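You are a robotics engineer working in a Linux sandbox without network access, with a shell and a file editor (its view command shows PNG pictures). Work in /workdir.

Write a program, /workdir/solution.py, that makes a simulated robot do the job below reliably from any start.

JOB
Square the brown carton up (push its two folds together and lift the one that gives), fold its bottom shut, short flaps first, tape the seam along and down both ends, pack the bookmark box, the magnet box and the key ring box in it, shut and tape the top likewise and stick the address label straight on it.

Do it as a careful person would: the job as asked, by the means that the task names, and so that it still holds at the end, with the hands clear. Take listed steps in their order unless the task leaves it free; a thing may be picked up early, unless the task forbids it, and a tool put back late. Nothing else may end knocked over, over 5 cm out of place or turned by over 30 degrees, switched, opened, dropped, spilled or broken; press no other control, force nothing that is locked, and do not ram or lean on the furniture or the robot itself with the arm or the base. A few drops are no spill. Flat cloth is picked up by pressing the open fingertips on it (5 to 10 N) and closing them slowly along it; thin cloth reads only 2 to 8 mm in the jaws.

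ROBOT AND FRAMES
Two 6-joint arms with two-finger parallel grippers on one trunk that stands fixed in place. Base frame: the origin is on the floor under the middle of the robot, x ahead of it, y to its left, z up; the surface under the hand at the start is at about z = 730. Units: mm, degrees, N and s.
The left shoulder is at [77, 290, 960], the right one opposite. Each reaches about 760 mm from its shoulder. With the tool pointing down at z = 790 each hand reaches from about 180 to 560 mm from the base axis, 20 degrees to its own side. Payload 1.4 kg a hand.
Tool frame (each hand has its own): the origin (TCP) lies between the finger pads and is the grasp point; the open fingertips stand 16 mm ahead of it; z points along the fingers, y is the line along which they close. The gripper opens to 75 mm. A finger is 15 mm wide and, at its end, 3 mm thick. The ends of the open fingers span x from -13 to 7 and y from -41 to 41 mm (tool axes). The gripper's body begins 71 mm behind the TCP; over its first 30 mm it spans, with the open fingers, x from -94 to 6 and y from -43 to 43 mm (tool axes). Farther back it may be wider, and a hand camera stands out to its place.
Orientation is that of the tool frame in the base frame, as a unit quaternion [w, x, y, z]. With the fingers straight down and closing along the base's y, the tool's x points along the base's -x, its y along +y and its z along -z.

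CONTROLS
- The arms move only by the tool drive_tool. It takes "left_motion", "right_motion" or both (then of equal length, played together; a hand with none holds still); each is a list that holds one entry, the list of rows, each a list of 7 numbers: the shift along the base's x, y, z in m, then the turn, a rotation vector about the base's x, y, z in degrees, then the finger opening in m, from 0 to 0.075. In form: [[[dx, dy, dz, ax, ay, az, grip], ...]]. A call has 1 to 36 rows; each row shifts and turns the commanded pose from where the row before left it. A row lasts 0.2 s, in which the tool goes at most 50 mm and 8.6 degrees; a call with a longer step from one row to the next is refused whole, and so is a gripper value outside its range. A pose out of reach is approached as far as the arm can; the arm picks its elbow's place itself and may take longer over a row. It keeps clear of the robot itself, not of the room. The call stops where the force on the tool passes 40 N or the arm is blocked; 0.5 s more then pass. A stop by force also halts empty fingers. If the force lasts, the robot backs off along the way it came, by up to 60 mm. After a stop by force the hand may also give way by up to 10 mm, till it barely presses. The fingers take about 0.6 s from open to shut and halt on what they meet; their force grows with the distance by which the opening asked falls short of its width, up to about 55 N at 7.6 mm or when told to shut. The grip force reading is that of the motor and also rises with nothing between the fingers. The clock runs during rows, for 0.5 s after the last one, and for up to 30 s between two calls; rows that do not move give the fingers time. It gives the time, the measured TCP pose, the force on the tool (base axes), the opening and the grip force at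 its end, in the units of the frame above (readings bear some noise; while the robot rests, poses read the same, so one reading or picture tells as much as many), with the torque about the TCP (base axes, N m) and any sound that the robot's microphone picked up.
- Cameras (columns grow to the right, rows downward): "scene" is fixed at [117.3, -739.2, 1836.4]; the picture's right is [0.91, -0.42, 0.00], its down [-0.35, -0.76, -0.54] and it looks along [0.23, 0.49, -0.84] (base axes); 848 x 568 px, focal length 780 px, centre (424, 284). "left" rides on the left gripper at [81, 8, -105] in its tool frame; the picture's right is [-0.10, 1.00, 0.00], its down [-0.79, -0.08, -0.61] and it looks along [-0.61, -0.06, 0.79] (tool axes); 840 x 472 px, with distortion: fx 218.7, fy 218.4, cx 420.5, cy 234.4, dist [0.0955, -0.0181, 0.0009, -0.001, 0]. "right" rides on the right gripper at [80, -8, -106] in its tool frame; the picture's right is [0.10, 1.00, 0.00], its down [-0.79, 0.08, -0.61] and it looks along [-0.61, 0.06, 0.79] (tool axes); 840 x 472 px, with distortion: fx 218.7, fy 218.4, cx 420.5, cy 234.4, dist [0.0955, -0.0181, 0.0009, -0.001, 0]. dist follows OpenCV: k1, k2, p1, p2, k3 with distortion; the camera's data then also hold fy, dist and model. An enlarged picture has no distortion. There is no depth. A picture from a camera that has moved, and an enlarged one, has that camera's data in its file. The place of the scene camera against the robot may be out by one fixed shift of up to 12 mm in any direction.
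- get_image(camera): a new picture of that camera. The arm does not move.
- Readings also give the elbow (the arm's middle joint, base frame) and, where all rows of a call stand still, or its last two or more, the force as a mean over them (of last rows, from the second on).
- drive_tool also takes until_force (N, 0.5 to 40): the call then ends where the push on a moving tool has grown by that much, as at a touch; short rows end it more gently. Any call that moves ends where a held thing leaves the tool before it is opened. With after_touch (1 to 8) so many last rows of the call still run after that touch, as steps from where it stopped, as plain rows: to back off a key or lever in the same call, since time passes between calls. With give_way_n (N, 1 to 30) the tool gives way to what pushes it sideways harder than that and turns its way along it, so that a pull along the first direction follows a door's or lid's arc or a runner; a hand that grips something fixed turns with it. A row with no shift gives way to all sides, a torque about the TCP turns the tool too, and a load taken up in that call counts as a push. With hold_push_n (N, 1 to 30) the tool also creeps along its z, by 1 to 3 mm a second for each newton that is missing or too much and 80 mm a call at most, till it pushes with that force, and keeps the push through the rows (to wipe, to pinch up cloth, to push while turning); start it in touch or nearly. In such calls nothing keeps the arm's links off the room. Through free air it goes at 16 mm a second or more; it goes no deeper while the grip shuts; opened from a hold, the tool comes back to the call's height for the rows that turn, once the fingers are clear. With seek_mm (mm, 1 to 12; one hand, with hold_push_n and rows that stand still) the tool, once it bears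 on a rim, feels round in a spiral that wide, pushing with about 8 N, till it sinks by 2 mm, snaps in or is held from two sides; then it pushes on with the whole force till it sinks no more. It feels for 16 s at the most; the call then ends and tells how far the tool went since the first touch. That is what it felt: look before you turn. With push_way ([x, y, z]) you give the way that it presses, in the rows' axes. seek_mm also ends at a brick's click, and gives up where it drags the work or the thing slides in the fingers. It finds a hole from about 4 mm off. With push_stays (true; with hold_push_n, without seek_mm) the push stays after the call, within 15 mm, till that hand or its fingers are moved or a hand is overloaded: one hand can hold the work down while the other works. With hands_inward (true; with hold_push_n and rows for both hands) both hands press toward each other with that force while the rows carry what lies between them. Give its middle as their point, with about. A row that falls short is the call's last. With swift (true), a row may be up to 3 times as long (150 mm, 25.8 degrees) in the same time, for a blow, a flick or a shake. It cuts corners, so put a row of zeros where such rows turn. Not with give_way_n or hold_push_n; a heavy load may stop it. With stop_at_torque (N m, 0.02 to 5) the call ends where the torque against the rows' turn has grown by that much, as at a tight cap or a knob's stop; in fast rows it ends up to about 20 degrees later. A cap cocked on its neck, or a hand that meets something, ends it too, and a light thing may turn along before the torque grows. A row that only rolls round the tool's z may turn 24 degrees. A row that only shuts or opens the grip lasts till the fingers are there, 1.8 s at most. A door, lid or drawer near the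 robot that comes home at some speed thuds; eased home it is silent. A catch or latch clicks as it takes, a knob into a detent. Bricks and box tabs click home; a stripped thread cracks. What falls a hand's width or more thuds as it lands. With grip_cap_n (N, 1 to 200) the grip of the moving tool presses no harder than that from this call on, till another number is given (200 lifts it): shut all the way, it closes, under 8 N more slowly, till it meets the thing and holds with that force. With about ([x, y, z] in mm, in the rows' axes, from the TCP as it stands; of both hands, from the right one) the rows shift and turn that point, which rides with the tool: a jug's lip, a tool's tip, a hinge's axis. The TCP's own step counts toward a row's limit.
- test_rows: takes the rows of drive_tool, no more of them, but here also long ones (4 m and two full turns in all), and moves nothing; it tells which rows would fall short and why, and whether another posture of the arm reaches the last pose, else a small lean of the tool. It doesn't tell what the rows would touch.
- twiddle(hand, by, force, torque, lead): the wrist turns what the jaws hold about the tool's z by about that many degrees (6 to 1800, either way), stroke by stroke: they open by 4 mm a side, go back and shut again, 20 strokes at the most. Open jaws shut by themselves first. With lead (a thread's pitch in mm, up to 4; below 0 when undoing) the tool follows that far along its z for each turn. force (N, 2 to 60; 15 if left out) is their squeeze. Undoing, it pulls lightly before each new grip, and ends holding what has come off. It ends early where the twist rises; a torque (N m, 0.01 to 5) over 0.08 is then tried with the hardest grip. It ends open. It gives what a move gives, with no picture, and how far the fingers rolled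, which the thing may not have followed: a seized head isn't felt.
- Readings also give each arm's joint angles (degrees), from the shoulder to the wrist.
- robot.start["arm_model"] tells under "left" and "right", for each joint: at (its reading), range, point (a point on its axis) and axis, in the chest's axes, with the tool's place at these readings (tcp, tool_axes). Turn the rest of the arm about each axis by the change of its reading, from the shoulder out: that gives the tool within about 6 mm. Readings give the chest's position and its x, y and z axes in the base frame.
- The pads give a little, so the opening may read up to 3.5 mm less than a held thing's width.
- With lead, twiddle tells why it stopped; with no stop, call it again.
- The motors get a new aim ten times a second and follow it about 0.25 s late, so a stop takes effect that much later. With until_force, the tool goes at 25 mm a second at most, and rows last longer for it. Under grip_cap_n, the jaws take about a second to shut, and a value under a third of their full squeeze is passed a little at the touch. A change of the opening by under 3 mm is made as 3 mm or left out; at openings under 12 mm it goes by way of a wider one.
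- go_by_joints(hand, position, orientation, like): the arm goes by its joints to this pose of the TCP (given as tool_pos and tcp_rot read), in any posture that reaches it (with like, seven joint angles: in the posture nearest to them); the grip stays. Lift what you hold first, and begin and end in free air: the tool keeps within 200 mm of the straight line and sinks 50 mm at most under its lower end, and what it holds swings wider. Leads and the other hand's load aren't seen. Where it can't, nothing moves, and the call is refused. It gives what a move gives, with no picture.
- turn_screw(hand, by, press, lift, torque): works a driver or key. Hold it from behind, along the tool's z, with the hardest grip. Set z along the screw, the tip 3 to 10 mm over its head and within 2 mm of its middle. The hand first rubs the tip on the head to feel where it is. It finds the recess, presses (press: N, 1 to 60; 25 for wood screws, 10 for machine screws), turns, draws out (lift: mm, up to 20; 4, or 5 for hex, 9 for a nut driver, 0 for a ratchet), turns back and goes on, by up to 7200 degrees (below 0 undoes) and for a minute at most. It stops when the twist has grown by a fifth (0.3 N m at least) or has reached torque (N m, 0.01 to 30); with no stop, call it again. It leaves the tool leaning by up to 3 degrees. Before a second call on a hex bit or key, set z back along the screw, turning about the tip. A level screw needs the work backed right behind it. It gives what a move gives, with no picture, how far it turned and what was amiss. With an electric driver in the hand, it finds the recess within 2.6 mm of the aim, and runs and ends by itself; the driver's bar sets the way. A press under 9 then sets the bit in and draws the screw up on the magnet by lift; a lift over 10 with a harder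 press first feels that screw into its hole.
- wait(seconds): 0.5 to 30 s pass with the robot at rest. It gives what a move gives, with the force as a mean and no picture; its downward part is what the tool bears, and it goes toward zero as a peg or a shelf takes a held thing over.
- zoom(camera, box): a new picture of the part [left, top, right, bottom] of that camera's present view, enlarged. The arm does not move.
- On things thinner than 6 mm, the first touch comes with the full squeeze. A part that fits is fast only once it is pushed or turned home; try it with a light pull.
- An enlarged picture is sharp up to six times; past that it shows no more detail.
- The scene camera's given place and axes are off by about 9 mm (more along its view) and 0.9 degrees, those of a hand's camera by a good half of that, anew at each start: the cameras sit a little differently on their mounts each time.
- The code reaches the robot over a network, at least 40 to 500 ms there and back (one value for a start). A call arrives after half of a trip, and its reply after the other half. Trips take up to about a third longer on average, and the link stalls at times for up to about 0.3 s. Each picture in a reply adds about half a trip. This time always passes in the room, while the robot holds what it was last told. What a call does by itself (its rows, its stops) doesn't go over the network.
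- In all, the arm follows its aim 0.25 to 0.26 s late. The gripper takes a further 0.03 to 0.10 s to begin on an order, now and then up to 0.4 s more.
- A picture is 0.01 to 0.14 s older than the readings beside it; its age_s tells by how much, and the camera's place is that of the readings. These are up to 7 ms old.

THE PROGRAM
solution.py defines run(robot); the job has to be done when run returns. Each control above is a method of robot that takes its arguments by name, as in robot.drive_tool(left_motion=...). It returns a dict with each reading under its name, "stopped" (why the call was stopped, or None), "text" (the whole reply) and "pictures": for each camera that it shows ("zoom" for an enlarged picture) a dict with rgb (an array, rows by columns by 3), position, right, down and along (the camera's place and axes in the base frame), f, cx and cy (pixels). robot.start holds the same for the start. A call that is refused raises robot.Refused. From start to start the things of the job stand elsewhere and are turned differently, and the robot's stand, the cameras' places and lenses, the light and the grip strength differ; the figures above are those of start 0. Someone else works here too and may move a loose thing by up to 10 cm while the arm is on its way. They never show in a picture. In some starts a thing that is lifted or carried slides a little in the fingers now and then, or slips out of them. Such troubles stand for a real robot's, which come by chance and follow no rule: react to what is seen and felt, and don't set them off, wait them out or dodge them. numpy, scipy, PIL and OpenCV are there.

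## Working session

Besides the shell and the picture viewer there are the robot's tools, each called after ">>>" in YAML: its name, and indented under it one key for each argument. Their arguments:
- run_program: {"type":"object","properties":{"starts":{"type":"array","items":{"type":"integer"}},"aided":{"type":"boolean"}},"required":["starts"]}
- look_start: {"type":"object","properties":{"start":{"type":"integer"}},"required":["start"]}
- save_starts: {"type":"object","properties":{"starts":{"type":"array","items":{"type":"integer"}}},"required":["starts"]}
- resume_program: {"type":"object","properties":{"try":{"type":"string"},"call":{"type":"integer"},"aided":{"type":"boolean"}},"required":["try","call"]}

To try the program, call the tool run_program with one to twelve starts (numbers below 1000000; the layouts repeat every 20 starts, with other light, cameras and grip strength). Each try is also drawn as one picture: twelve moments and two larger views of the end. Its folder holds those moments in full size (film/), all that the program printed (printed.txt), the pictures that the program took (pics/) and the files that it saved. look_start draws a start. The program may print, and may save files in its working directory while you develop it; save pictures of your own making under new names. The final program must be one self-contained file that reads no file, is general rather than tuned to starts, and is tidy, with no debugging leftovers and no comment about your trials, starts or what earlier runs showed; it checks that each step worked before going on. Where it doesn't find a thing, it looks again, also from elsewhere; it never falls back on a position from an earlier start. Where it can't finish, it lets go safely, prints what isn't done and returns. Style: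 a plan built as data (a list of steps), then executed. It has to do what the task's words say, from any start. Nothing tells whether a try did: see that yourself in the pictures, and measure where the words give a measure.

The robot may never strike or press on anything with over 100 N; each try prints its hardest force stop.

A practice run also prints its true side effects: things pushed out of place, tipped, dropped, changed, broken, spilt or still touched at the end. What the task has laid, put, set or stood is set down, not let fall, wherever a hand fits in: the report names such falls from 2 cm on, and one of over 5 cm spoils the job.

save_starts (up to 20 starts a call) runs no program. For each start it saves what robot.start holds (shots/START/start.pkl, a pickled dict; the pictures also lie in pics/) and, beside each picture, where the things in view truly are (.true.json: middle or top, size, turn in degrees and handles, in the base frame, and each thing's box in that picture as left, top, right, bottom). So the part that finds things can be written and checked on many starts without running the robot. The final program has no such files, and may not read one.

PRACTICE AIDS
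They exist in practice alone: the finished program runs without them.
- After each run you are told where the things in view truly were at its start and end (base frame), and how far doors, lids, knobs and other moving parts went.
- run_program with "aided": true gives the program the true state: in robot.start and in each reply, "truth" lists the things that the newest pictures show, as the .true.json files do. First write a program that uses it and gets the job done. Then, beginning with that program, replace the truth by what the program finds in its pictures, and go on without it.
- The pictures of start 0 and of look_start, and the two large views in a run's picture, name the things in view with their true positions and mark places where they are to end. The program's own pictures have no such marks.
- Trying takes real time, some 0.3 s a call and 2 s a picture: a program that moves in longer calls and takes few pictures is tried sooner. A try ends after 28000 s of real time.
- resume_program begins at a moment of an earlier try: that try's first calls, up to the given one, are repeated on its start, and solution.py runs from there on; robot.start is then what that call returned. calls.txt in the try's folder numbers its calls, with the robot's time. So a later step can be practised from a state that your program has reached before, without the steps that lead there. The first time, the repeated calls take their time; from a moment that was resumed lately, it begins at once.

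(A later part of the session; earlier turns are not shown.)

```bash
cd /workdir/dev; ./S 101 | uniq -c | cut -c6-; for s in 60 62 64 67 68; do echo == $s; grep -A400 "PRINT INJECT" ../runs/101_start$s/log.txt | grep -E "see tape|PRINT" | grep -v "m0.[0-3]" | cut -c1-110 | head -12; done; W=150 ./T 101_start75 2 | head -60
```

```text
 1 101_start60: last step 8 FAILED cpu 124 rej 49
 1     Trying to tape the bottom: stopped (injected): the held thing left the tool.
 3     Trying to tape the bottom: the tape gun can't be found.
 1 101_start62: last step 8 FAILED cpu 132 rej 47
 1     Trying to tape the bottom: stopped (injected): the held thing left the tool.
 1     Trying to tape the bottom: the tape gun does not come to lie ready.
 2     Trying to tape the bottom: the tape gun can't be found.
 1 101_start64: last step 8 FAILED cpu 124 rej 50
 1     Trying to set the boxes aside: stopped in row 6 (left hand): the held thing left the tool.
 1     Trying to tape the bottom: stopped (injected): the held thing left the tool.
 3     Trying to tape the bottom: the tape gun can't be found.
 1 101_start67: last step 8 FAILED cpu 124 rej 50
 1     Trying to tape the bottom: stopped (injected): the held thing left the tool.
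 3     Trying to tape the bottom: the tape gun can't be found.
 1 101_start68: last step 9 done cpu 83 rej 12
 1     Trying to tape the bottom: stopped (injected): the held thing left the tool.
 1 101_start75: last step 2 FAILED cpu 76 rej 7
 1     Trying to lay the tape gun ready: the tape gun does not come to lie ready.
 1     Trying to lay the tape gun ready: the right hand can't reach [ 432. -706.  822.].
 1     Trying to lay the tape gun ready: the right hand can't reach [ 434. -705.  822.].
 1     Trying to lay the tape gun ready: the right hand can't reach [ 433. -705.  822.].
== 60
PRINT INJECT 3 ['move', 'settle', 'tape']
PRINT Trying to tape the bottom: stopped (injected): the held thing left the tool.
  see tape p62 m0.49/882 [667,-418,759] y84 err[79,-158,-325] 32.5 REJECTED
  see tape p63 m0.48/1701 [665,-399,759] y88 err[77,-139,-325] 35.7 REJECTED
  see tape p64 m0.44/2646 [667,-417,759] y87 err[79,-157,-325] 34.5 REJECTED
  see tape p65 m0.46/3375 [668,-414,759] y86 err[80,-154,-325] 34.1 REJECTED
  see tape p66 m0.48/3132 [673,-403,759] y82 err[85,-143,-325] 30.0 REJECTED
  see tape p67 m0.46/4473 [658,-410,759] y95 err[70,-150,-325] 43.4 REJECTED
  see tape p68 m0.45/4932 [663,-398,759] y85 err[75,-138,-325] 33.0 REJECTED
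  see tape p69 m0.46/5868 [665,-410,759] y91 err[77,-150,-325] 38.8 REJECTED
PRINT Trying to tape the bottom: the tape gun can't be found.
  see tape p70 m0.48/882 [668,-417,759] y85 err[80,-157,-325] 32.9 REJECTED
== 62
PRINT INJECT 2 ['follow', 'travel', 'tape']
PRINT Trying to tape the bottom: stopped (injected): the held thing left the tool.
  see tape p62 m0.40/783 [630,-261,759] y-23 err[27,6,-328] 15.7 REJECTED
  see tape p62 m0.43/801 [577,-443,759] y-92 err[-26,-176,-328] 36.6 REJECTED
  see tape p63 m0.89/1368 [541,-358,759] y91 err[-62,-91,-328] 40.2 
  see tape p64 m0.94/945 [541,-358,759] y91 err[-62,-91,-328] 39.9 
  see tape p65 m0.87/846 [539,-357,759] y91 err[-4,-5,2] 1.1 
  see tape p66 m0.86/810 [440,-612,759] y-53 err[-8,2,2] 1.0 
  see tape p67 m0.85/855 [448,-616,759] y-53 err[0,-2,2] 0.6 
  see tape p68 m0.83/936 [442,-607,759] y-84 err[-1,5,2] 0.9 
  see tape p69 m0.85/855 [443,-615,759] y-84 err[0,-3,2] 0.5 
  see tape p70 m0.97/792 [444,-611,759] y-23 err[-6,3,2] 0.8 
== 64
PRINT INJECT 2 ['follow', 'travel', 'tape']
PRINT Trying to tape the bottom: stopped (injected): the held thing left the tool.
  see tape p62 m0.54/432 [558,-471,759] y69 err[-37,-196,-328] 20.0 REJECTED
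  see tape p63 m0.57/1143 [538,-464,759] y40 err[-57,-189,-328] -9.0 REJECTED
  see tape p64 m0.45/1944 [554,-465,759] y38 err[-41,-190,-328] -11.2 REJECTED
  see tape p65 m0.42/2349 [553,-467,759] y38 err[-42,-192,-328] -11.4 REJECTED
  see tape p66 m0.42/3303 [541,-466,759] y45 err[-54,-191,-328] -3.7 REJECTED
  see tape p67 m0.44/3798 [540,-465,759] y43 err[-55,-190,-328] -5.9 REJECTED
  see tape p68 m0.45/4365 [553,-468,759] y38 err[-42,-193,-328] -11.4 REJECTED
  see tape p69 m0.44/5166 [553,-468,759] y38 err[-42,-193,-328] -11.2 REJECTED
PRINT Trying to tape the bottom: the tape gun can't be found.
  see tape p70 m0.52/432 [557,-471,759] y69 err[-38,-196,-328] 19.7 REJECTED
== 67
PRINT INJECT 3 ['move', 'settle', 'tape']
PRINT Trying to tape the bottom: stopped (injected): the held thing left the tool.
  see tape p58 m0.51/972 [692,-366,759] y78 err[-18,-6,-25] -7.9 REJECTED
  see tape p59 m0.44/1944 [694,-367,759] y80 err[-16,-7,-25] -5.6 REJECTED
  see tape p60 m0.46/2727 [698,-370,759] y89 err[-12,-10,-25] 2.9 REJECTED
  see tape p61 m0.45/3510 [699,-370,759] y89 err[-11,-10,-25] 2.5 REJECTED
  see tape p62 m0.45/3618 [699,-370,759] y89 err[-11,-10,-25] 2.8 REJECTED
  see tape p63 m0.46/4419 [699,-367,759] y87 err[-11,-7,-25] 0.6 REJECTED
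  see tape p64 m0.44/5382 [699,-368,759] y87 err[-11,-8,-25] 0.6 REJECTED
  see tape p65 m0.44/6435 [699,-368,759] y88 err[-11,-8,-25] 2.0 REJECTED
PRINT Trying to tape the bottom: the tape gun can't be found.
  see tape p66 m0.57/783 [712,-362,759] y80 err[2,-2,-25] -5.8 REJECTED
== 68
PRINT INJECT 2 ['follow', 'travel', 'tape']
PRINT Trying to tape the bottom: stopped (injected): the held thing left the tool.
  see tape p62 m0.74/1170 [681,-250,759] y99 err[88,10,-326] -41.2 REJECTED
  see tape p63 m0.67/2340 [683,-252,759] y97 err[90,8,-326] -42.7 REJECTED
  see tape p64 m0.63/3456 [681,-252,759] y98 err[88,8,-326] -42.3 REJECTED
  see tape p65 m0.67/4536 [681,-253,759] y98 err[88,7,-326] -42.2 
  see tape p66 m0.74/1170 [682,-253,759] y99 err[89,7,-326] -41.4 REJECTED
  see tape p66 m0.75/1170 [682,-253,759] y99 err[89,7,-326] -41.4 REJECTED
  see tape p67 m0.73/2340 [681,-251,759] y99 err[88,9,-326] -41.0 
  see tape p68 m0.72/513 [683,-243,759] y97 err[-3,0,0] -0.7 
  see tape p69 m0.46/1170 [612,-368,759] y91 err[-34,-6,0] 12.2 REJECTED
  see tape p69 m0.71/1170 [639,-372,759] y78 err[-7,-10,0] -1.1 REJECTED
== 2 lay the tape gun ready
#99 _inj/t L[203,504,1024] F[0,0,-1] g75 
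#100 _inj/t R[487,-588,969] F[-2,2,0] g75 
  see tape p30 m0.89/999 [527,-631,759] y9 err[-7,-5,0] -1.3 
#102 _inj/t R[443,-663,824] F[-2,3,-1] g75 c[500,-300,736] w2 b:0,0,0,0
#103 _inj/t R[442,-659,820] F[3,-3,-1] g75 
  see tape p31 m0.90/972 [530,-629,759] y10 err[-4,-3,0] 0.1 
#105 _inj/m R[446,-660,788] F[0,-1,0] g60 
#107 _inj/m R[447,-660,744] F[1,1,0] g60 
#108 _inj/g R[448,-660,744] F[-1,2,0] g22 
#109 _inj/m R[399,-706,763] F[-2,2,-4] g22 
#110 _inj/m R[399,-704,758] F[-1,1,-5] g22 
#111 _inj/m R[402,-704,755] F[0,0,-4] g22 
#112 _inj/m R[406,-702,748] F[0,0,-1] g22 
#113 _inj/g R[399,-700,739] F[1,-2,-1] g60 
#114 _inj/m R[402,-701,823] F[-1,3,0] g60 
#115 _inj/t R[425,-593,963] F[2,-1,1] g75 
#116 _inj/t R[426,-596,970] F[1,-1,1] g75 
  see tape p32 m0.75/1143 [464,-640,759] y36 err[-7,-4,0] 0.4 REJECTED
  see tape p32 m0.77/1143 [464,-640,759] y36 err[-7,-4,0] 0.2 
#118 _inj/t R[427,-695,832] F[0,-1,0] g75 
#119 _inj/t R[428,-691,825] F[0,-1,-1] g75 
  see tape p33 m0.70/819 [464,-640,759] y35 err[-7,-4,0] -1.2 
#121 _inj/m R[428,-692,796] F[0,0,1] g60 
#124 _inj/m R[428,-690,749] F[0,2,0] g60 
#126 _inj/g R[432,-693,755] F[-1,2,6] g22 
#127 _inj/m R[428,-694,768] F[2,-3,-6] g22 
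#128 _inj/m R[430,-697,771] F[0,-1,-4] g22 
#129 _inj/m R[430,-694,763] F[-2,2,-3] g22 
#130 _inj/m R[435,-691,763] F[-1,1,0] g22 
#131 _inj/g R[430,-692,756] F[1,0,0] g60 
#132 _inj/m R[429,-691,831] F[-1,1,0] g60 
#133 _inj/t R[428,-594,968] F[-2,0,-1] g75 
#134 _inj/t R[424,-593,966] F[-1,0,0] g75 
  see tape p34 m0.83/1125 [476,-645,759] y29 err[-9,-3,0] -1.4 
#136 _inj/t R[430,-689,824] F[1,-1,0] g75 
  see tape p35 m0.76/819 [477,-650,759] y30 err[-8,-8,0] -0.1 
#138 _inj/m R[433,-693,790] F[0,0,1] g60 
#140 _inj/m R[434,-693,743] F[1,0,0] g60 
#143 _inj/g R[434,-695,744] F[-1,3,0] g22 
#144 _inj/m R[423,-689,764] F[3,-4,-5] g22 d[9,4,10] 
#145 _inj/m R[424,-690,762] F[-1,3,-4] g22 
#146 _inj/m R[423,-688,754] F[-1,3,-5] g22 
#147 _inj/m R[424,-688,751] F[-1,1,-2] g22 
#148 _inj/g R[421,-689,745] F[0,1,0] g60 
#149 _inj/m R[421,-688,824] F[0,1,0] g60 
#150 _inj/t R[424,-594,966] F[2,-1,1] g75 
  see tape p36 m0.72/1143 [465,-642,759] y37 err[-7,-5,0] 0.5 REJECTED
  see tape p36 m0.74/1143 [465,-642,759] y37 err[-7,-5,0] 0.4 REJECTED
#152 _inj/t R[486,-529,949] F[-3,0,-2] g75 
#153 _inj/t R[487,-530,945] F[-3,2,-1] g75 
  see tape p37 m0.75/2331 [465,-643,759] y38 err[-7,-6,0] 1.2 
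#155 _inj/t R[428,-697,825] F[0,1,0] g75 
#156 _inj/t R[433,-696,827] F[1,-2,-1] g75 
  see tape p38 m0.66/774 [464,-642,759] y36 err[-8,-5,0] -0.8 
#158 _inj/m R[431,-693,796] F[0,0,1] g60 
#160 _inj/m R[431,-694,749] F[-1,1,1] g60 
#162 _inj/g R[433,-694,756] F[-2,0,8] g22 d[-7,-2,-9] 
#163 _inj/m R[426,-692,767] F[1,-2,-4] g22 
#164 _inj/m R[427,-693,768] F[0,0,-4] g22 
```

```bash
cd /workdir/dev; cat > /tmp/v1.py <<'EOF'
import sys; sys.path.insert(0,'/workdir/dev')
from off import *
ims=[]
for r,p in (('101_start60',(63,64)),('101_start64',(63,64)),('101_start67',(59,60))):
    for v in shots(r,p): ims.append(cv2.resize(v.rgb[60:340,220:620],None,fx=1.5,fy=1.5))
save(tile(ims,2))
EOF
python3 /tmp/v1.py; sed -n '/^SHOULDER/,/^class ArmModel/p' ../fin/a_geometry.py | head -90
```

```text
SHOULDER = {LEFT: vec(60, 300, 960), RIGHT: vec(60, -300, 960)}
LIMITS = np.array([[-148, 173], [-88, 118], [2, 175], [-88, 88], [2, 178], [-118, 118]], float)
STIFFNESS = vec(300, 300, 280, 17, 15, 12)  # N m per radian, of the motors
TIP = vec(3, 0, 16)  # the end of the shut fingers, in the tool frame
Chain = namedtuple("Chain", "axes points frames tcp rotation")


def chain(hand, q, shift=0.0, tilt=np.eye(3)):
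    """Joint axes, points on them, link frames and the tool's pose; the shoulder may be shifted and tilted."""
    s, p1 = -SIDE[hand], SHOULDER[hand] + shift
    f1 = tilt @ rz(s * q[0])
    f2 = f1 @ ry(q[1])
    f3 = f2 @ ry(q[2] - 90)
    f4 = f3 @ ry(q[3])
    f5 = f4 @ rz(s * (90 - q[4]))
    f6 = f5 @ rx(s * q[5])
    p2 = p1 + 20 * f1[:, 0]
    p3 = p2 + 264 * f2[:, 2]
    p4 = p3 + 245 * f3[:, 0] + 60 * f3[:, 2]
    p5 = p4 + 74 * f4[:, 0]
    rotation = f6[:, ::-1] * [-1, 1, 1]
    return Chain(np.array([s * f1[:, 2], f1[:, 1], f1[:, 1], f1[:, 1], -s * f4[:, 2], s * f5[:, 0]]),
                 np.array([p1, p2, p3, p4, p5, p5]), (f1, f2, f3, f4, f5),
                 p5 + rotation @ (44, 0, 166.3), rotation)


def forward(hand, q):
    return chain(hand, q)[3:]


def inverse(hand, tcp, rotation):
    """Joint angles for a pose (None out of reach) and their least margin to a limit."""
    s = -SIDE[hand]
    wrist = tcp - rotation @ (44, 0, 166.3) - SHOULDER[hand]
    swing = heading(wrist)
    wrist, z = rz(-swing) @ wrist, rz(-swing) @ rotation[:, 2]
    pitch = math.degrees(math.atan2(-z[2], z[0]))
    yaw = math.degrees(math.asin(min(1.0, max(-1.0, z[1]))))
    c, si = cos_sin(pitch)
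    out, high = wrist[0] - 20 - 74 * c, wrist[2] + 74 * si
    upper, fore, span = 264, math.hypot(245, 60), math.hypot(out, high)
    c = (span ** 2 - upper ** 2 - fore ** 2) / (2 * upper * fore)
    if abs(c) > 1:
        return None, -10 - abs(span - upper - fore) / 3
    bend = math.acos(c)
    q2 = math.degrees(math.atan2(out, high) - math.atan2(fore * math.sin(bend), upper + fore * c))
    q3 = math.degrees(bend + math.atan2(60, 245))
    rest = (rz(swing) @ ry(pitch) @ rz(yaw)).T @ rotation[:, 1]
    q = vec(s * swing, q2, q3, wrap(pitch - q2 - q3 + 90), 90 - s * yaw, s * heading(rest[1:]))
    return q, min((q - LIMITS[:, 0]).min(), (LIMITS[:, 1] - q).min(), math.degrees(bend))


def joint_torques(links, point, force, joints=6):
    """What a force at a point of the arm does to the joints before it (N m)."""
    x, y, z = force
    torque = (links.axes * ((point - links.points) @ np.array([[0, -z, y], [z, 0, -x], [-y, x, 0]]))).sum(1) / 1000
    torque[joints:] = 0
    return torque


def weight_torques(hand, q):
    links = chain(hand, q)
    p = links.points
    parts = ((13, (p[1] + p[2]) / 2, 2), (9, (p[2] + p[3]) / 2, 3), (4.5, (p[3] + p[4]) / 2, 4),
             (4, p[4], 5), (7, links.tcp + links.rotation @ (-36, 0, -95), 6))
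    return sum(joint_torques(links, point, -weight * UP, joints) for weight, point, joints in parts)


@dataclass
class ArmModel:
```

View /workdir/w/a.png

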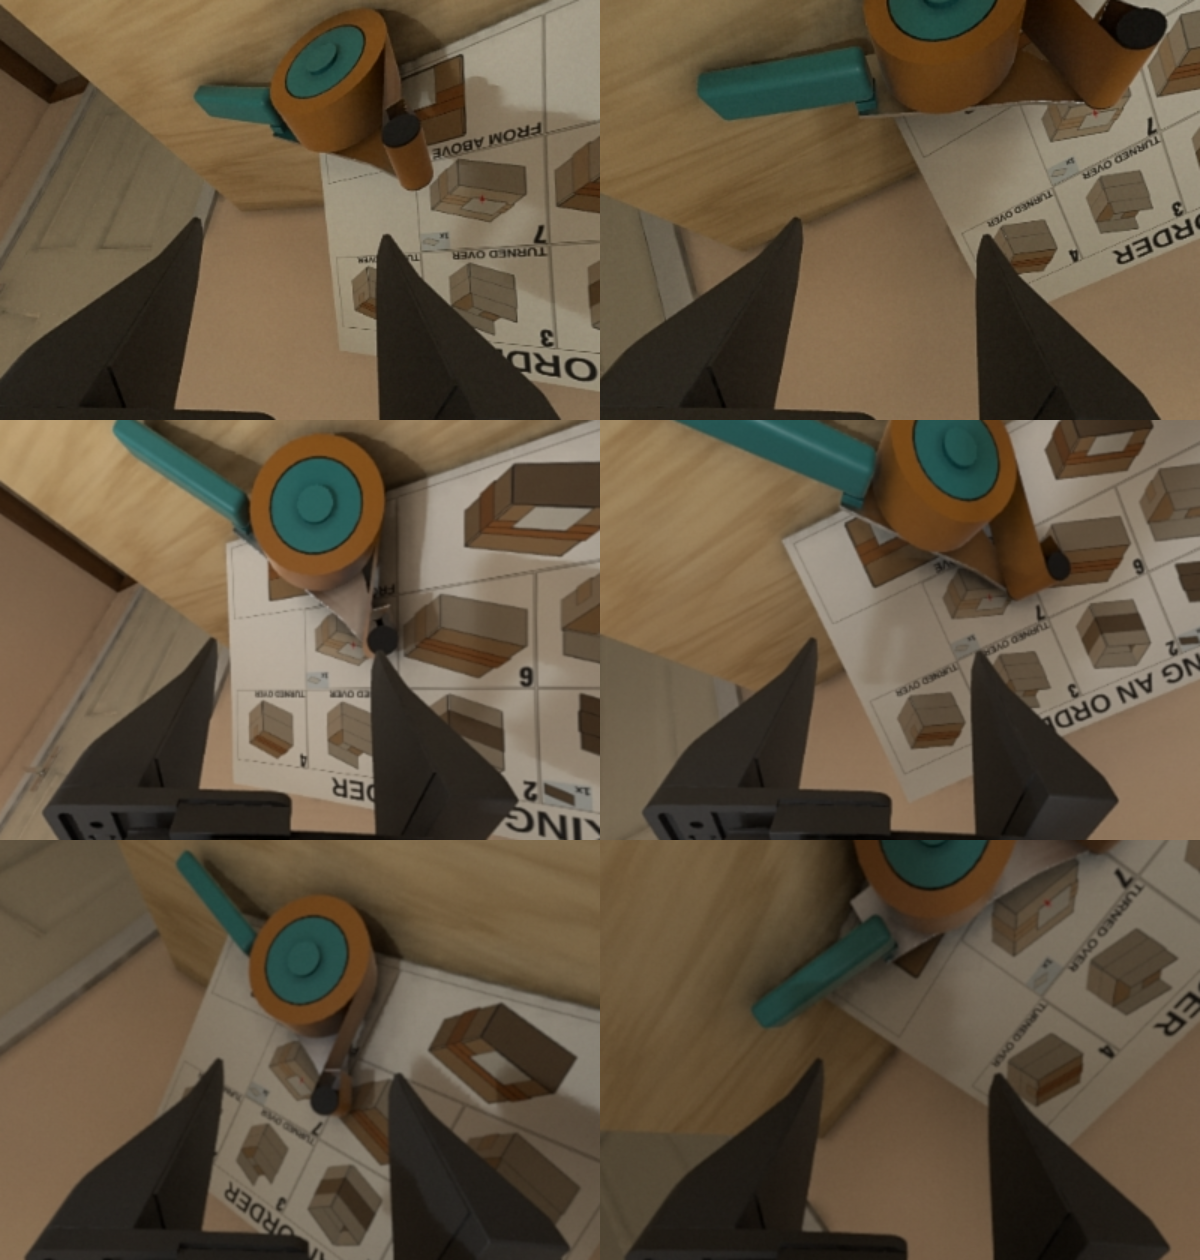

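```bash
cd /workdir/dev; grep -n "inverse(" ../fin/*.py dry3.py; grep -n "\.solve(" ../fin/*.py | grep -v linalg | cut -c1-170; sed -n '/^class ArmModel/,/def error/p' ../fin/a_geometry.py; cat gg.py; grep -n "face_up" ../fin/*.py | cut -c1-120
```

```text
../fin/a_geometry.py:182:def inverse(hand, tcp, rotation):
../fin/a_geometry.py:234:    def inverse(self, tcp, rotation):
../fin/a_geometry.py:236:        return inverse(self.hand, shoulder + (tcp - shoulder - self.shift) @ self.tilt, self.tilt.T @ rotation)
../fin/b_rig.py:135:        q, margin = self.model.inverse(aim.tcp, aim.rotation)
dry3.py:26:            q,m=inverse(h,p,R); x,y,z,w=Rotation.from_matrix(R).as_quat()
dry3.py:30:        arm=s.job.rig[h]; q,m=inverse(h,p,R); f=sys._getframe(); names=[]
../fin/b_rig.py:155:        q, margin = self.solve(aim)
../fin/b_rig.py:163:        wanted = self.solve(aim)[0]
../fin/b_rig.py:317:                joints[hand], margin = self[hand].solve(moment[hand])
../fin/b_rig.py:344:        first, (last, margin) = np.clip(arm.joints(), low, high), arm.solve(goal)
../fin/f_job.py:106:            q, margin = arm.solve(aim)
../fin/z_plan.py:39:    way = best(ways, lambda aims, floor: min(arm.solve(aim)[1] for aim in aims[1:]), 0)[0]
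class ArmModel:
    """How an arm and its camera truly lie, against what is read."""
    hand: str
    mount_at: np.ndarray
    mount_axes: np.ndarray
    offsets: np.ndarray = field(default_factory=lambda: np.zeros(6))
    flex: np.ndarray = field(default_factory=lambda: vec(0, 0.07, 0.02, 0.4, 0.7, 0.1))
    shift: np.ndarray = field(default_factory=lambda: np.zeros(3))
    tilt: np.ndarray = field(default_factory=lambda: ry(-0.9))

    def links(self, q):
        return chain(self.hand, q, self.shift, self.tilt)

    def inverse(self, tcp, rotation):
        shoulder = SHOULDER[self.hand]
        return inverse(self.hand, shoulder + (tcp - shoulder - self.shift) @ self.tilt, self.tilt.T @ rotation)

    def error(self, q):
"""gg.py: which gun poses can be brought ready"""
from off import *
job=upgrade(obj('098_start31','state08')); mod.RIG[:]=[job.rig]
import time
def sim(gun):
    out=[]
    def shift(job,targets):
        t,a,b=mod.gun_move(job,targets); job.things[GUN]=t; out.append(f'{tuple(a)}>{t.centre[:2].round().tolist()},{t.yaw:.0f},{t.face_up}')
    mod.shift_gun=shift; mod._Job.find=lambda *a,**k:None
    job.things[GUN]=gun
    try: mod.ready_gun(job)
    except Trouble as e: out.append(str(e))
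    return out
for x,y,yaw,up in [(741,-322,98,1),(741,-322,98,0),(741,-322,-82,1),(650,-350,180,1),(600,-350,150,0),(500,-400,-120,1),(500,-400,20,0),(400,-620,35,0),(300,-400,0,1),(300,-400,90,0),(550,-500,-60,0)]:
    t=time.time(); builtins.print(x,y,yaw,up,sim(Gun(vec(x,y,759),rz(yaw)@rx(0 if up else 180),bool(up))),round(time.time()-t,1))
../fin/d_things.py:189:    face_up: bool = True  # whether it lies on the side from which it can be taken for taping
../fin/d_things.py:209:        if self.face_up:
../fin/e_find.py:196:def find_gun(views, tints, others, face_up):
../fin/e_find.py:197:    over = rx(0 if face_up else 180)
../fin/e_find.py:200:    shapes += [] if face_up else [(loop(*(vec(x, -y, 0) for x, y in GUN_PLATE)), -0.5)]
../fin/e_find.py:201:    cover, place, yaw = spot(views, tints, TABLE_Z + (50 if face_up else 42), coloured(TEAL), shape
../fin/e_find.py:202:    gun = Gun(at_height(place, TABLE_Z + 29), rz(yaw) @ over, face_up)
../fin/f_job.py:130:            return max((find_gun(views, self.tints, others, face_up) for face_up in (True, False)), 
../fin/g_clear.py:228:    moves = ((target, grasp, grasp._replace(lean=grasp.lean * (1 if target.face_up == gun.face_up 
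../fin/g_clear.py:229:             for target in targets for grasp, margin in grasps if target.face_up == gun.face_up or
../fin/g_clear.py:238:    low = gun.face_up == target.face_up and min(job.space(stage, GUN, overhang=200) for stage in b
../fin/g_clear.py:255:    least = min(job.space(gun, GUN, overhang=70) / 2, 12 + (GUN_EDGE - gun.outline[:, 1].max()) / 
../fin/g_clear.py:265:        place = lying.placed(stage.centre, ready.yaw - turn - 90 * (not lying.face_up))
```

```bash
cd /workdir/dev; cp -r ../fin /tmp/fin_ctx21; sed -n 20,50p dry3.py; python3 - <<'EOF'
from ed import sub
sub('a','''    """Joint angles for a pose (None out of reach) and their least margin to a limit."""''','''    """Joint angles for a pose (None well out of reach), and how much farther the arm would stretch (mm)."""''')
sub('a','''    c = (span ** 2 - upper ** 2 - fore ** 2) / (2 * upper * fore)
    if abs(c) > 1:
        return None, -10 - abs(span - upper - fore) / 3
    bend''','''    spare = upper + fore - 0.5 - span
    if spare < -30:
        return None, spare
    c = max(-1.0, ((span + min(spare, 0)) ** 2 - upper ** 2 - fore ** 2) / (2 * upper * fore))
    bend''')
sub('a','''    q = vec(s * swing, q2, q3, wrap(pitch - q2 - q3 + 90), 90 - s * yaw, s * heading(rest[1:]))
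    return q, min((q - LIMITS[:, 0]).min(), (LIMITS[:, 1] - q).min(), math.degrees(bend))
''','''    return vec(s * swing, q2, q3, wrap(pitch - q2 - q3 + 90), 90 - s * yaw, s * heading(rest[1:])), spare
''')
sub('b','''        """True joint angles for an aim, and how many degrees they stay off the limits."""
        q, margin = self.model.inverse(aim.tcp, aim.rotation)
        if q is None:
            return None, margin
''','''        """True joint angles for an aim, and how many degrees they stay off the limits; 3 mm of reach count as one."""
        q, spare = self.model.inverse(aim.tcp, aim.rotation)
        if q is None:
            return None, spare / 3
''')
sub('b','''(LIMITS[:, 1] - q_read).min(), q[2] - 18)''','''(LIMITS[:, 1] - q_read).min(), spare / 3)''')
EOF
```

```text
            if r[h+'_finger_gap']==0:
                f=sys._getframe(); r[h+'_finger_gap']=rig[h].gap() if rig[h].cargo is not None else 3
                while f:
                    if f.f_code.co_name=='pick_box': r[h+'_finger_gap']=BOXES[f.f_locals['name']][0][1]-2
                    if f.f_code.co_name=='pick_gun': r[h+'_finger_gap']=22
                    f=f.f_back
            q,m=inverse(h,p,R); x,y,z,w=Rotation.from_matrix(R).as_quat()
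            r.update({h+'_tool_pos':p,h+'_tcp_rot':[w,x,y,z],h+'_joint angles':np.insert(q,2,0)})
        return r
    def audit(s,h,p,R,g):
        arm=s.job.rig[h]; q,m=inverse(h,p,R); f=sys._getframe(); names=[]
        while f: names.append(f.f_code.co_name); f=f.f_back
        where=next(n for n in names if n not in('audit','drive_tool','send','move','grip','settle','follow','travel','brace','feel_down','<genexpr>','park','view_from','find','approach'))
        def note(k,v):
            if v<s.worst.get((s.step,h[0],k),(99,))[0]: s.worst[s.step,h[0],k]=(v,where)
        if m<0: note('lim',m)
        own=arm.bulk(q+arm.model.error(q),g if g or arm.cargo is None else arm.gap())
        rd=balls(h,chain(h,q),g)[:-5]
        v=(gaps(rd[:,:3],OWN_BODY)-rd[:,3]).min()
        if v<2: note('body',v)
        for name,t in s.job.things.items():
            if name in('table',CARTON) or (name==GUN and {'pick_gun','set_down'}&set(names)) or (name==FEEDER and 'take_label' in names) or (name in BOXES and ({'pick_box','set_down','lower_into_carton'}&set(names) or s.step>15)): continue
            b=t.blocks()
            if not b: continue
            v=(gaps(own[:-5,:3],stacked(b))-own[:-5,3]).min()
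            if v<4: note(name.split()[-1 if name not in BOXES else 0],v)
    def wait(s,**k): return {**s.job.rig[LEFT].reading,**s.job.rig[RIGHT].reading,'stopped':None,'text':''}
class NoView:
    def __init__(s,rig,hand): rig.robot.pics+=1
mod.View=NoView; mod.locate=lambda t,*a,**k: Fit(t,1,1000); mod.refine=mod.locate; Job.accept=mod._accept; Job.sight_load=mod._sight; Rig.settle=lambda *a:None
def _roll(job,stops):
```

```bash
cd /workdir/dev; python3 - <<'EOF'
from ed import sub
import re
sub('d','''    face_up: bool = True  # whether it lies on the side from which it can be taken for taping
''','''    over: int = 0  # how far it is turned about its length from the side on which it can be taken for taping
''')
sub('d','''    def screens(self):
        return self.blocks()[4:5]

    def edges(self):
        if self.face_up:
            return (circle(*GUN_HUB[:2], 37, 25) + circle(*GUN_HUB[:2], 53, 24)
                    + cuboid(-88.5, -17, 64, 10, -17, 17) + circle(*GUN_ROLLER[:2], 11.5, 25, 6))
        rims = circle(*GUN_HUB[:2], 37, -25) + circle(*GUN_HUB[:2], 53, -24)
        return (loop(*(vec(x, y, -27) for x, y in GUN_PLATE)) + [(a, b) for a, b in rims if a[1] + b[1] > 60]
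                + cuboid(-94, -17, 58, 10, -10, 24))
''','''    def screens(self):
        roll = [Block(part.centre, part.rotation, part.half - (3, 0, 6)) for part in self.blocks()[:4]]
        return self.blocks()[4:5] + roll * (self.over == ON_RIM)

    def edges(self):
        face = circle(*GUN_HUB[:2], 37, 25) + circle(*GUN_HUB[:2], 53, 24) + circle(*GUN_ROLLER[:2], 11.5, 25, 6)
        back = [(a, b) for a, b in circle(*GUN_HUB[:2], 37, -25) + circle(*GUN_HUB[:2], 53, -24) if a[1] + b[1] > 60]
        if self.over == FACE_DOWN:
            return back + loop(*(vec(x, y, -27) for x, y in GUN_PLATE)) + cuboid(-94, -17, 58, 10, -10, 24)
        return face + back * (self.over == ON_RIM) + cuboid(-88.5, -17, 64, 10, -17, 17)


def resting_gun(spot, yaw, over=0):
    pitch, height = (20.4, 48) if over == ON_RIM else (0, 29)
    return Gun(at_height(spot, TABLE_Z + height), rz(yaw) @ ry(-pitch) @ rx(over), over)
''')
sub('d','''LABEL_HALF = (57, 38)
''','''LABEL_HALF = (57, 38)
FACE_UP, ON_RIM, FACE_DOWN = 0, -90, 180
''')
s=open('/workdir/fin/e_find.py').read()
a=s.index('def find_gun'); b=s.index('def find_feeder')
s=s[:a]+'''def find_gun(views, tints, others):
    """Looks for the gun on either of its sides, and standing on the rim of its roll."""
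    fits = []
    for over, side, height in ((FACE_UP, 1, 50), (FACE_DOWN, -1, 42)):
        hub = GUN_HUB[0], side * GUN_HUB[1]
        shapes = [(circle(*hub, 50, 0), -1), (circle(*hub, 36, 0), 1), (rectangle(-88, -17 * side, 64, 13, 0), 1)]
        shapes += [(loop(*(vec(x, -y, 0) for x, y in GUN_PLATE)), -0.5)] * (over == FACE_DOWN)
        cover, place, yaw = spot(views, tints, TABLE_Z + height, coloured(TEAL), shapes, range(-180, 180, 5))
        gun = resting_gun(place, yaw, over)
        fits.append(locate(gun, views, others, {"x": 21, "y": 21, "yaw": 18}) if cover > 0.08 else Fit(gun, 0, 0))
    if max(fit.match for fit in fits) < 0.7:
        fits += [locate(resting_gun(fit.thing.centre, fit.thing.yaw, ON_RIM), views, others, {"x": 49, "y": 49, "yaw": 36})
                 for fit in fits if fit.seen]
    return max(fits, key=worth)


'''+s[b:]
open('/workdir/fin/e_find.py','w').write(s)
sub('f','''            return max((find_gun(views, self.tints, others, face_up) for face_up in (True, False)), key=worth)''','''            return find_gun(views, self.tints, others)''')
s=open('/workdir/fin/g_clear.py').read()
a=s.index('def gun_move'); b=s.index('def return_gun')
s=s[:a]+'''def turned_grasp(grasp, gun, target):
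    """A grasp of the gun once that lies as the target does; None if the hand would then come from below."""
    lean = wrap(90 * round(grasp.lean / 90) + target.over - gun.over) if target.over != gun.over else grasp.lean
    return grasp._replace(lean=float(np.clip(lean, -FLAT_LEAN, FLAT_LEAN))) if abs(lean) <= 90 else None


def gun_move(job, gun, targets):
    """The first of the targets that a gun can be moved to, with the grasp as it is before and after; and the margin."""
    leeway = np.clip(-job.space(gun, GUN, overhang=200), 0, 12)  # where it lies against something, the fingers may touch that too
    grasps = [(grasp, leeway + gun_ease(job, gun, grasp, 2 - leeway)) for grasp in GUN_GRASPS
              if gun.at(grasp.along, -17, 0)[2] > TABLE_Z + 25]
    grasps = [(grasp, margin) for grasp, margin in grasps if margin > 2]
    moves = ((target, grasp, turned_grasp(grasp, gun, target), margin) for target in targets for grasp, margin in grasps)
    move, margin = best((move for move in moves if move[2]), lambda move, floor: min(move[3], gun_ease(job, move[0], move[2], floor)),
                        min(11, max([0] + [margin for _, margin in grasps])))
    return move and move[:3], margin


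def shift_gun(job, targets):
    """Moves the gun to one of the targets: just off the table, unless it has to be turned over or to pass something."""
    rig, gun = job.rig, job.things[GUN]
    move, margin = gun_move(job, gun, targets)
    if margin < 2:
        raise Trouble("there is no room to move the tape gun")
    target, before, after = move
    low = gun.over == target.over and min(job.space(stage, GUN, overhang=200) for stage in between(gun, target, 8)) > 0
    pick_gun(job, before)
    job.gun_home = job.gun_home or job.loads[RIGHT].origin
    there = gun_aim(target, after).gripping(0.0)
    if low:
        rig.move({RIGHT: rig[RIGHT].aim.up(18)}, {RIGHT: there.up(18)}, speed=10, turn=4)
    else:
        lift_off(job, RIGHT)
        rig.travel({RIGHT: there.up(75)}, speed=20)
        rig.move({RIGHT: there.up(35)}, speed=8)
        rig[RIGHT].cargo = target.seen_from(there)
    set_down(job, RIGHT, target)
    job.find(GUN, RIGHT)


def readiness(job, gun, floor=0):
    """By what margin the gun lies out of the carton's way, and so that it can be taken for taping."""
    if gun.over != FACE_UP:
        return -100
    least = min(job.space(gun, GUN, overhang=70) / 2, 12 + (GUN_EDGE - gun.outline[:, 1].max()) / 5)
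    for grasp in (GUN_GRASPS[0], WORKING_GRASP):
        least = min(least, gun_ease(job, gun, grasp, floor)) if least > floor else least
    return least


def stopovers(job, ready):
    """Free places between the gun and where it is to lie ready, from which it can be moved on to there."""
    gun = job.things[GUN]
    for over, stage, turn in itertools.product(dict.fromkeys((FACE_UP, gun.over)), between(gun, ready, 3)[::-1], both_ways(30, 6)[:-1]):
        place = resting_gun(stage.centre, ready.yaw + turn, over)
        onward = [ready] if over == FACE_UP else [ready.placed(ready.centre, ready.yaw + turn) for turn in both_ways(30, 2)]
        if job.space(place, GUN, overhang=70) > 10 and gun_move(job, place, onward)[1] > 10:
            yield place


def ready_gun(job):
    """Lays the gun ready for taping, in as many moves as that takes."""
    job.find(GUN, RIGHT)
    spots = itertools.product(range(280, 480, 20), range(-700, -520, 10), (35, 45, 55))
    places = sorted((resting_gun(vec(x, y, 0), yaw) for x, y, yaw in spots), key=partial(displacement, job.gun_home or job.things[GUN]))
    for _ in range(5):
        if job.gun_home is not None and readiness(job, job.things[GUN], -6) > -6:
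            return
        ready = choose(places, partial(readiness, job), "lay the tape gun ready", enough=11.5)
        shift_gun(job, itertools.chain([ready], stopovers(job, ready)))
    raise Trouble("the tape gun does not come to lie ready")


'''+s[b:]
open('/workdir/fin/g_clear.py','w').write(s)
sub('g','''    rotation = rz(gun.yaw) @ rx(grasp.lean) @ leaning''','''    rotation = gun.rotation @ rx(grasp.lean - gun.over) @ leaning''')
sub('g','''26 + min(20, 0.5 * abs(grasp.lean)):''','''26 + min(20, 0.5 * abs(wrap(grasp.lean - job.things[GUN].over, 0, 180))):''')
sub('z','''readiness(job, job.things[GUN]) <= 0:''','''not lies_ready(job):''')
sub('g','''        if job.gun_home is not None and readiness(job, job.things[GUN], -6) > -6:
''','''        if job.gun_home is not None and lies_ready(job):
''')
sub('g','''def stopovers(''','''def lies_ready(job):
    return readiness(job, job.things[GUN]) > 0


def stopovers(''')
EOF
sed -i 's/q,m=inverse(h,p,R); f=sys._getframe(); names=\[\]/q,m=inverse(h,p,R); m=min(m,(q-LIMITS[:,0]).min(),(LIMITS[:,1]-q).min()); f=sys._getframe(); names=[]/' dry3.py
cat > /tmp/v2.py <<'EOF'
import sys; sys.path.insert(0,'/workdir/dev')
from off import *
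import time
ims=[]
for r,ps in (('101_start60',(62,63,64)),('101_start64',(62,63,64)),('101_start67',(58,59,60)),('099_start16',None)):
    job=upgrade(obj(r,'state08')); mod.RIG[:]=[job.rig]
    if ps is None:
        import re; t=open(rundir(r)+'/log.txt').read(); p=int(re.search(r'see tape p(\d+)',t[t.index('INJECT'):])[1]); ps=(p,p+1,p+2)
    V=shots(r,ps)
    for n in (1,2,3):
        t=time.time(); f=find_gun(V[:n],job.tints,job.screens(GUN)); builtins.print(r,n,round(f.match,2),f.seen,f.thing.centre.round(),round(f.thing.yaw),f.thing.over,round(time.time()-t,1))
    g=refine(f.thing,V,job.screens(GUN),('x','y','z','yaw','roll','turn')); builtins.print('  free',round(g.match,2),g.thing.centre.round(),turn_of(f.thing.rotation.T@g.thing.rotation).round(1), V[-1].truth['teal tape gun']['centre'])
    ims+=[drawn(v,[f.thing])[:340,170:670] for v in V[1:]]
save(tile(ims,2))
EOF
python3 /tmp/v2.py
```

```text
101_start60 1 0.77 1134 [ 666. -413.  778.] 90 -90 1.7
101_start60 2 0.75 2259 [ 667. -413.  778.] 90 -90 2.1
101_start60 3 0.73 3393 [ 667. -413.  778.] 90 -90 2.6
  free 0.74 [ 669. -412.  776.] [ 1.  -1.7 -1.6] [588.0, -260.0, 1084.0]
101_start64 1 0.54 432 [ 558. -471.  759.] 69 0 1.7
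101_start64 2 0.57 1143 [ 538. -464.  759.] 40 0 2.1
101_start64 3 0.48 2106 [ 557. -468.  778.] 44 -90 2.5
  free 0.55 [ 558. -470.  775.] [-3.8 -0.3  0.4] [595.0, -275.0, 1087.0]
101_start67 1 0.57 1152 [ 710. -354.  778.] 86 -90 1.7
101_start67 2 0.48 2322 [ 708. -372.  778.] 82 -90 2.2
101_start67 3 0.51 3222 [ 713. -360.  778.] 83 -90 2.6
  free 0.49 [ 711. -358.  779.] [-1.   4.   4.2] [710.0, -360.0, 784.0]
099_start16 1 0.62 576 [382.  29. 778.] 151 -90 1.7
099_start16 2 0.56 117 [ 499. -131.  759.] -48 0 1.9
099_start16 3 0.56 117 [ 499. -131.  759.] -48 0 2.2
  free 0.53 [ 500. -128.  760.] [1.4 0.1 1.7] [338.0, -35.0, 807.0]
```

View /workdir/w/a.png

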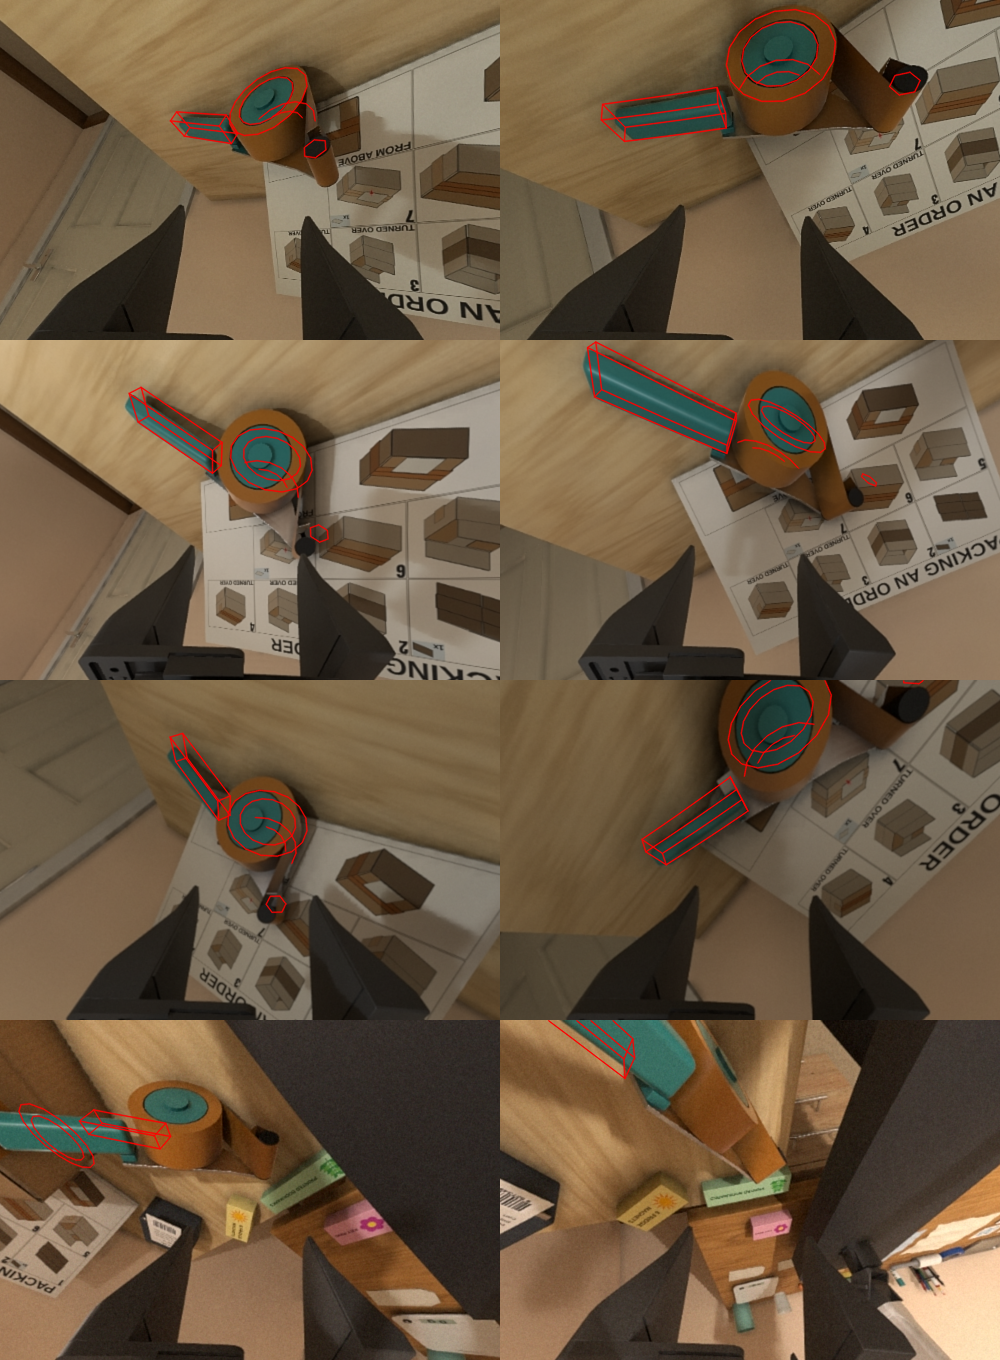

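```bash
cd /workdir/dev && cat D && cat bld && (time A=1 ./D 1 24) 2>&1 | tail -60
```

```text
#!/bin/bash
# D FIRST LAST : dry run on all layouts, two at a time
cd /workdir/dev
timeout 570 python3 dry3.py $1 $2 0 2 4 6 8 10 12 14 16 18 > /tmp/dA.txt 2>&1 &
timeout 570 python3 dry3.py $1 $2 1 3 5 7 9 11 13 15 17 19 > /tmp/dB.txt 2>&1
wait; cat /tmp/dA.txt /tmp/dB.txt | sort -n
#!/usr/bin/env python3
"""bld final | bld [from=RUN:STEP] [stop=STEP] [tries=N] [dev files]"""
import sys,glob,zlib,base64,os,py_compile
src=''.join(open(f).read() for f in sorted(glob.glob('/workdir/fin/[a-z]_*.py'))); o=dict(a.split('=') for a in sys.argv[1:] if '=' in a)
if sys.argv[1:]!=['final']:
    src+='\n\n'
    if 'from' in o:
        r,k=o['from'].split(':'); d=glob.glob(f'/workdir/runs/{r}' if '_' in r else f'/workdir/runs/{r}*')[0]; f=glob.glob(f'{d}/state{int(k):02d}_*.pkl')[0]; call=int(f[:-4].split('_')[-1])
        src+=f'RESUME=({int(k)},{base64.b64encode(zlib.compress(open(f,"rb").read()))!r},{call})\n'; print('resume',os.path.basename(d),call)
    if 'stop' in o: src+=f'STOP={o["stop"]}\n'
    if 'tries' in o: src+=f'DEV_TRIES={o["tries"]}\n'
    for f in ['hook.py']+[a for a in sys.argv[1:] if '=' not in a]: src+=open('/workdir/dev/'+f).read()
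open('/workdir/solution.py','w').write(src); py_compile.compile('/workdir/solution.py',doraise=True)
0 FAIL 15 Trouble("the right hand can't reach [ 172. -208. 1425.]") follow:636 send:437 <lambda>:53 command:400 299c 64p 11s lttgr:12@440,-610,35 otc:20@420,-170,0 stc:43 stc:78 stcu:20 stcu:20 ftsf:29@380,-80,0 ftsf:29@380,-80,0 ttc:17@410,-100,46 ttco:16@400,-50,78 stcu:20 stcu:20
1 ok 472c 106p 36s
2 ok 476c 106p 15s
3 ok 478c 104p 30s
4 ok 469c 100p 16s
5 ok 465c 102p 33s [15l goal 0 pass_on] [15l feeder 0 move_box]
6 ok 480c 104p 29s
7 ok 457c 98p 15s
8 ok 465c 102p 15s
9 ok 495c 112p 30s
10 ok 456c 98p 14s
11 ok 466c 102p 14s
12 ok 465c 102p 15s
13 ok 469c 100p 14s
14 ok 478c 104p 15s
15 ok 450c 100p 28s
16 ok 488c 108p 16s [1l feeder 2 lift_off]
17 ok 488c 108p 15s
18 ok 495c 112p 35s
19 ok 443c 96p 13s

real	4m3.572s
user	6m50.319s
sys	0m0.513s
```

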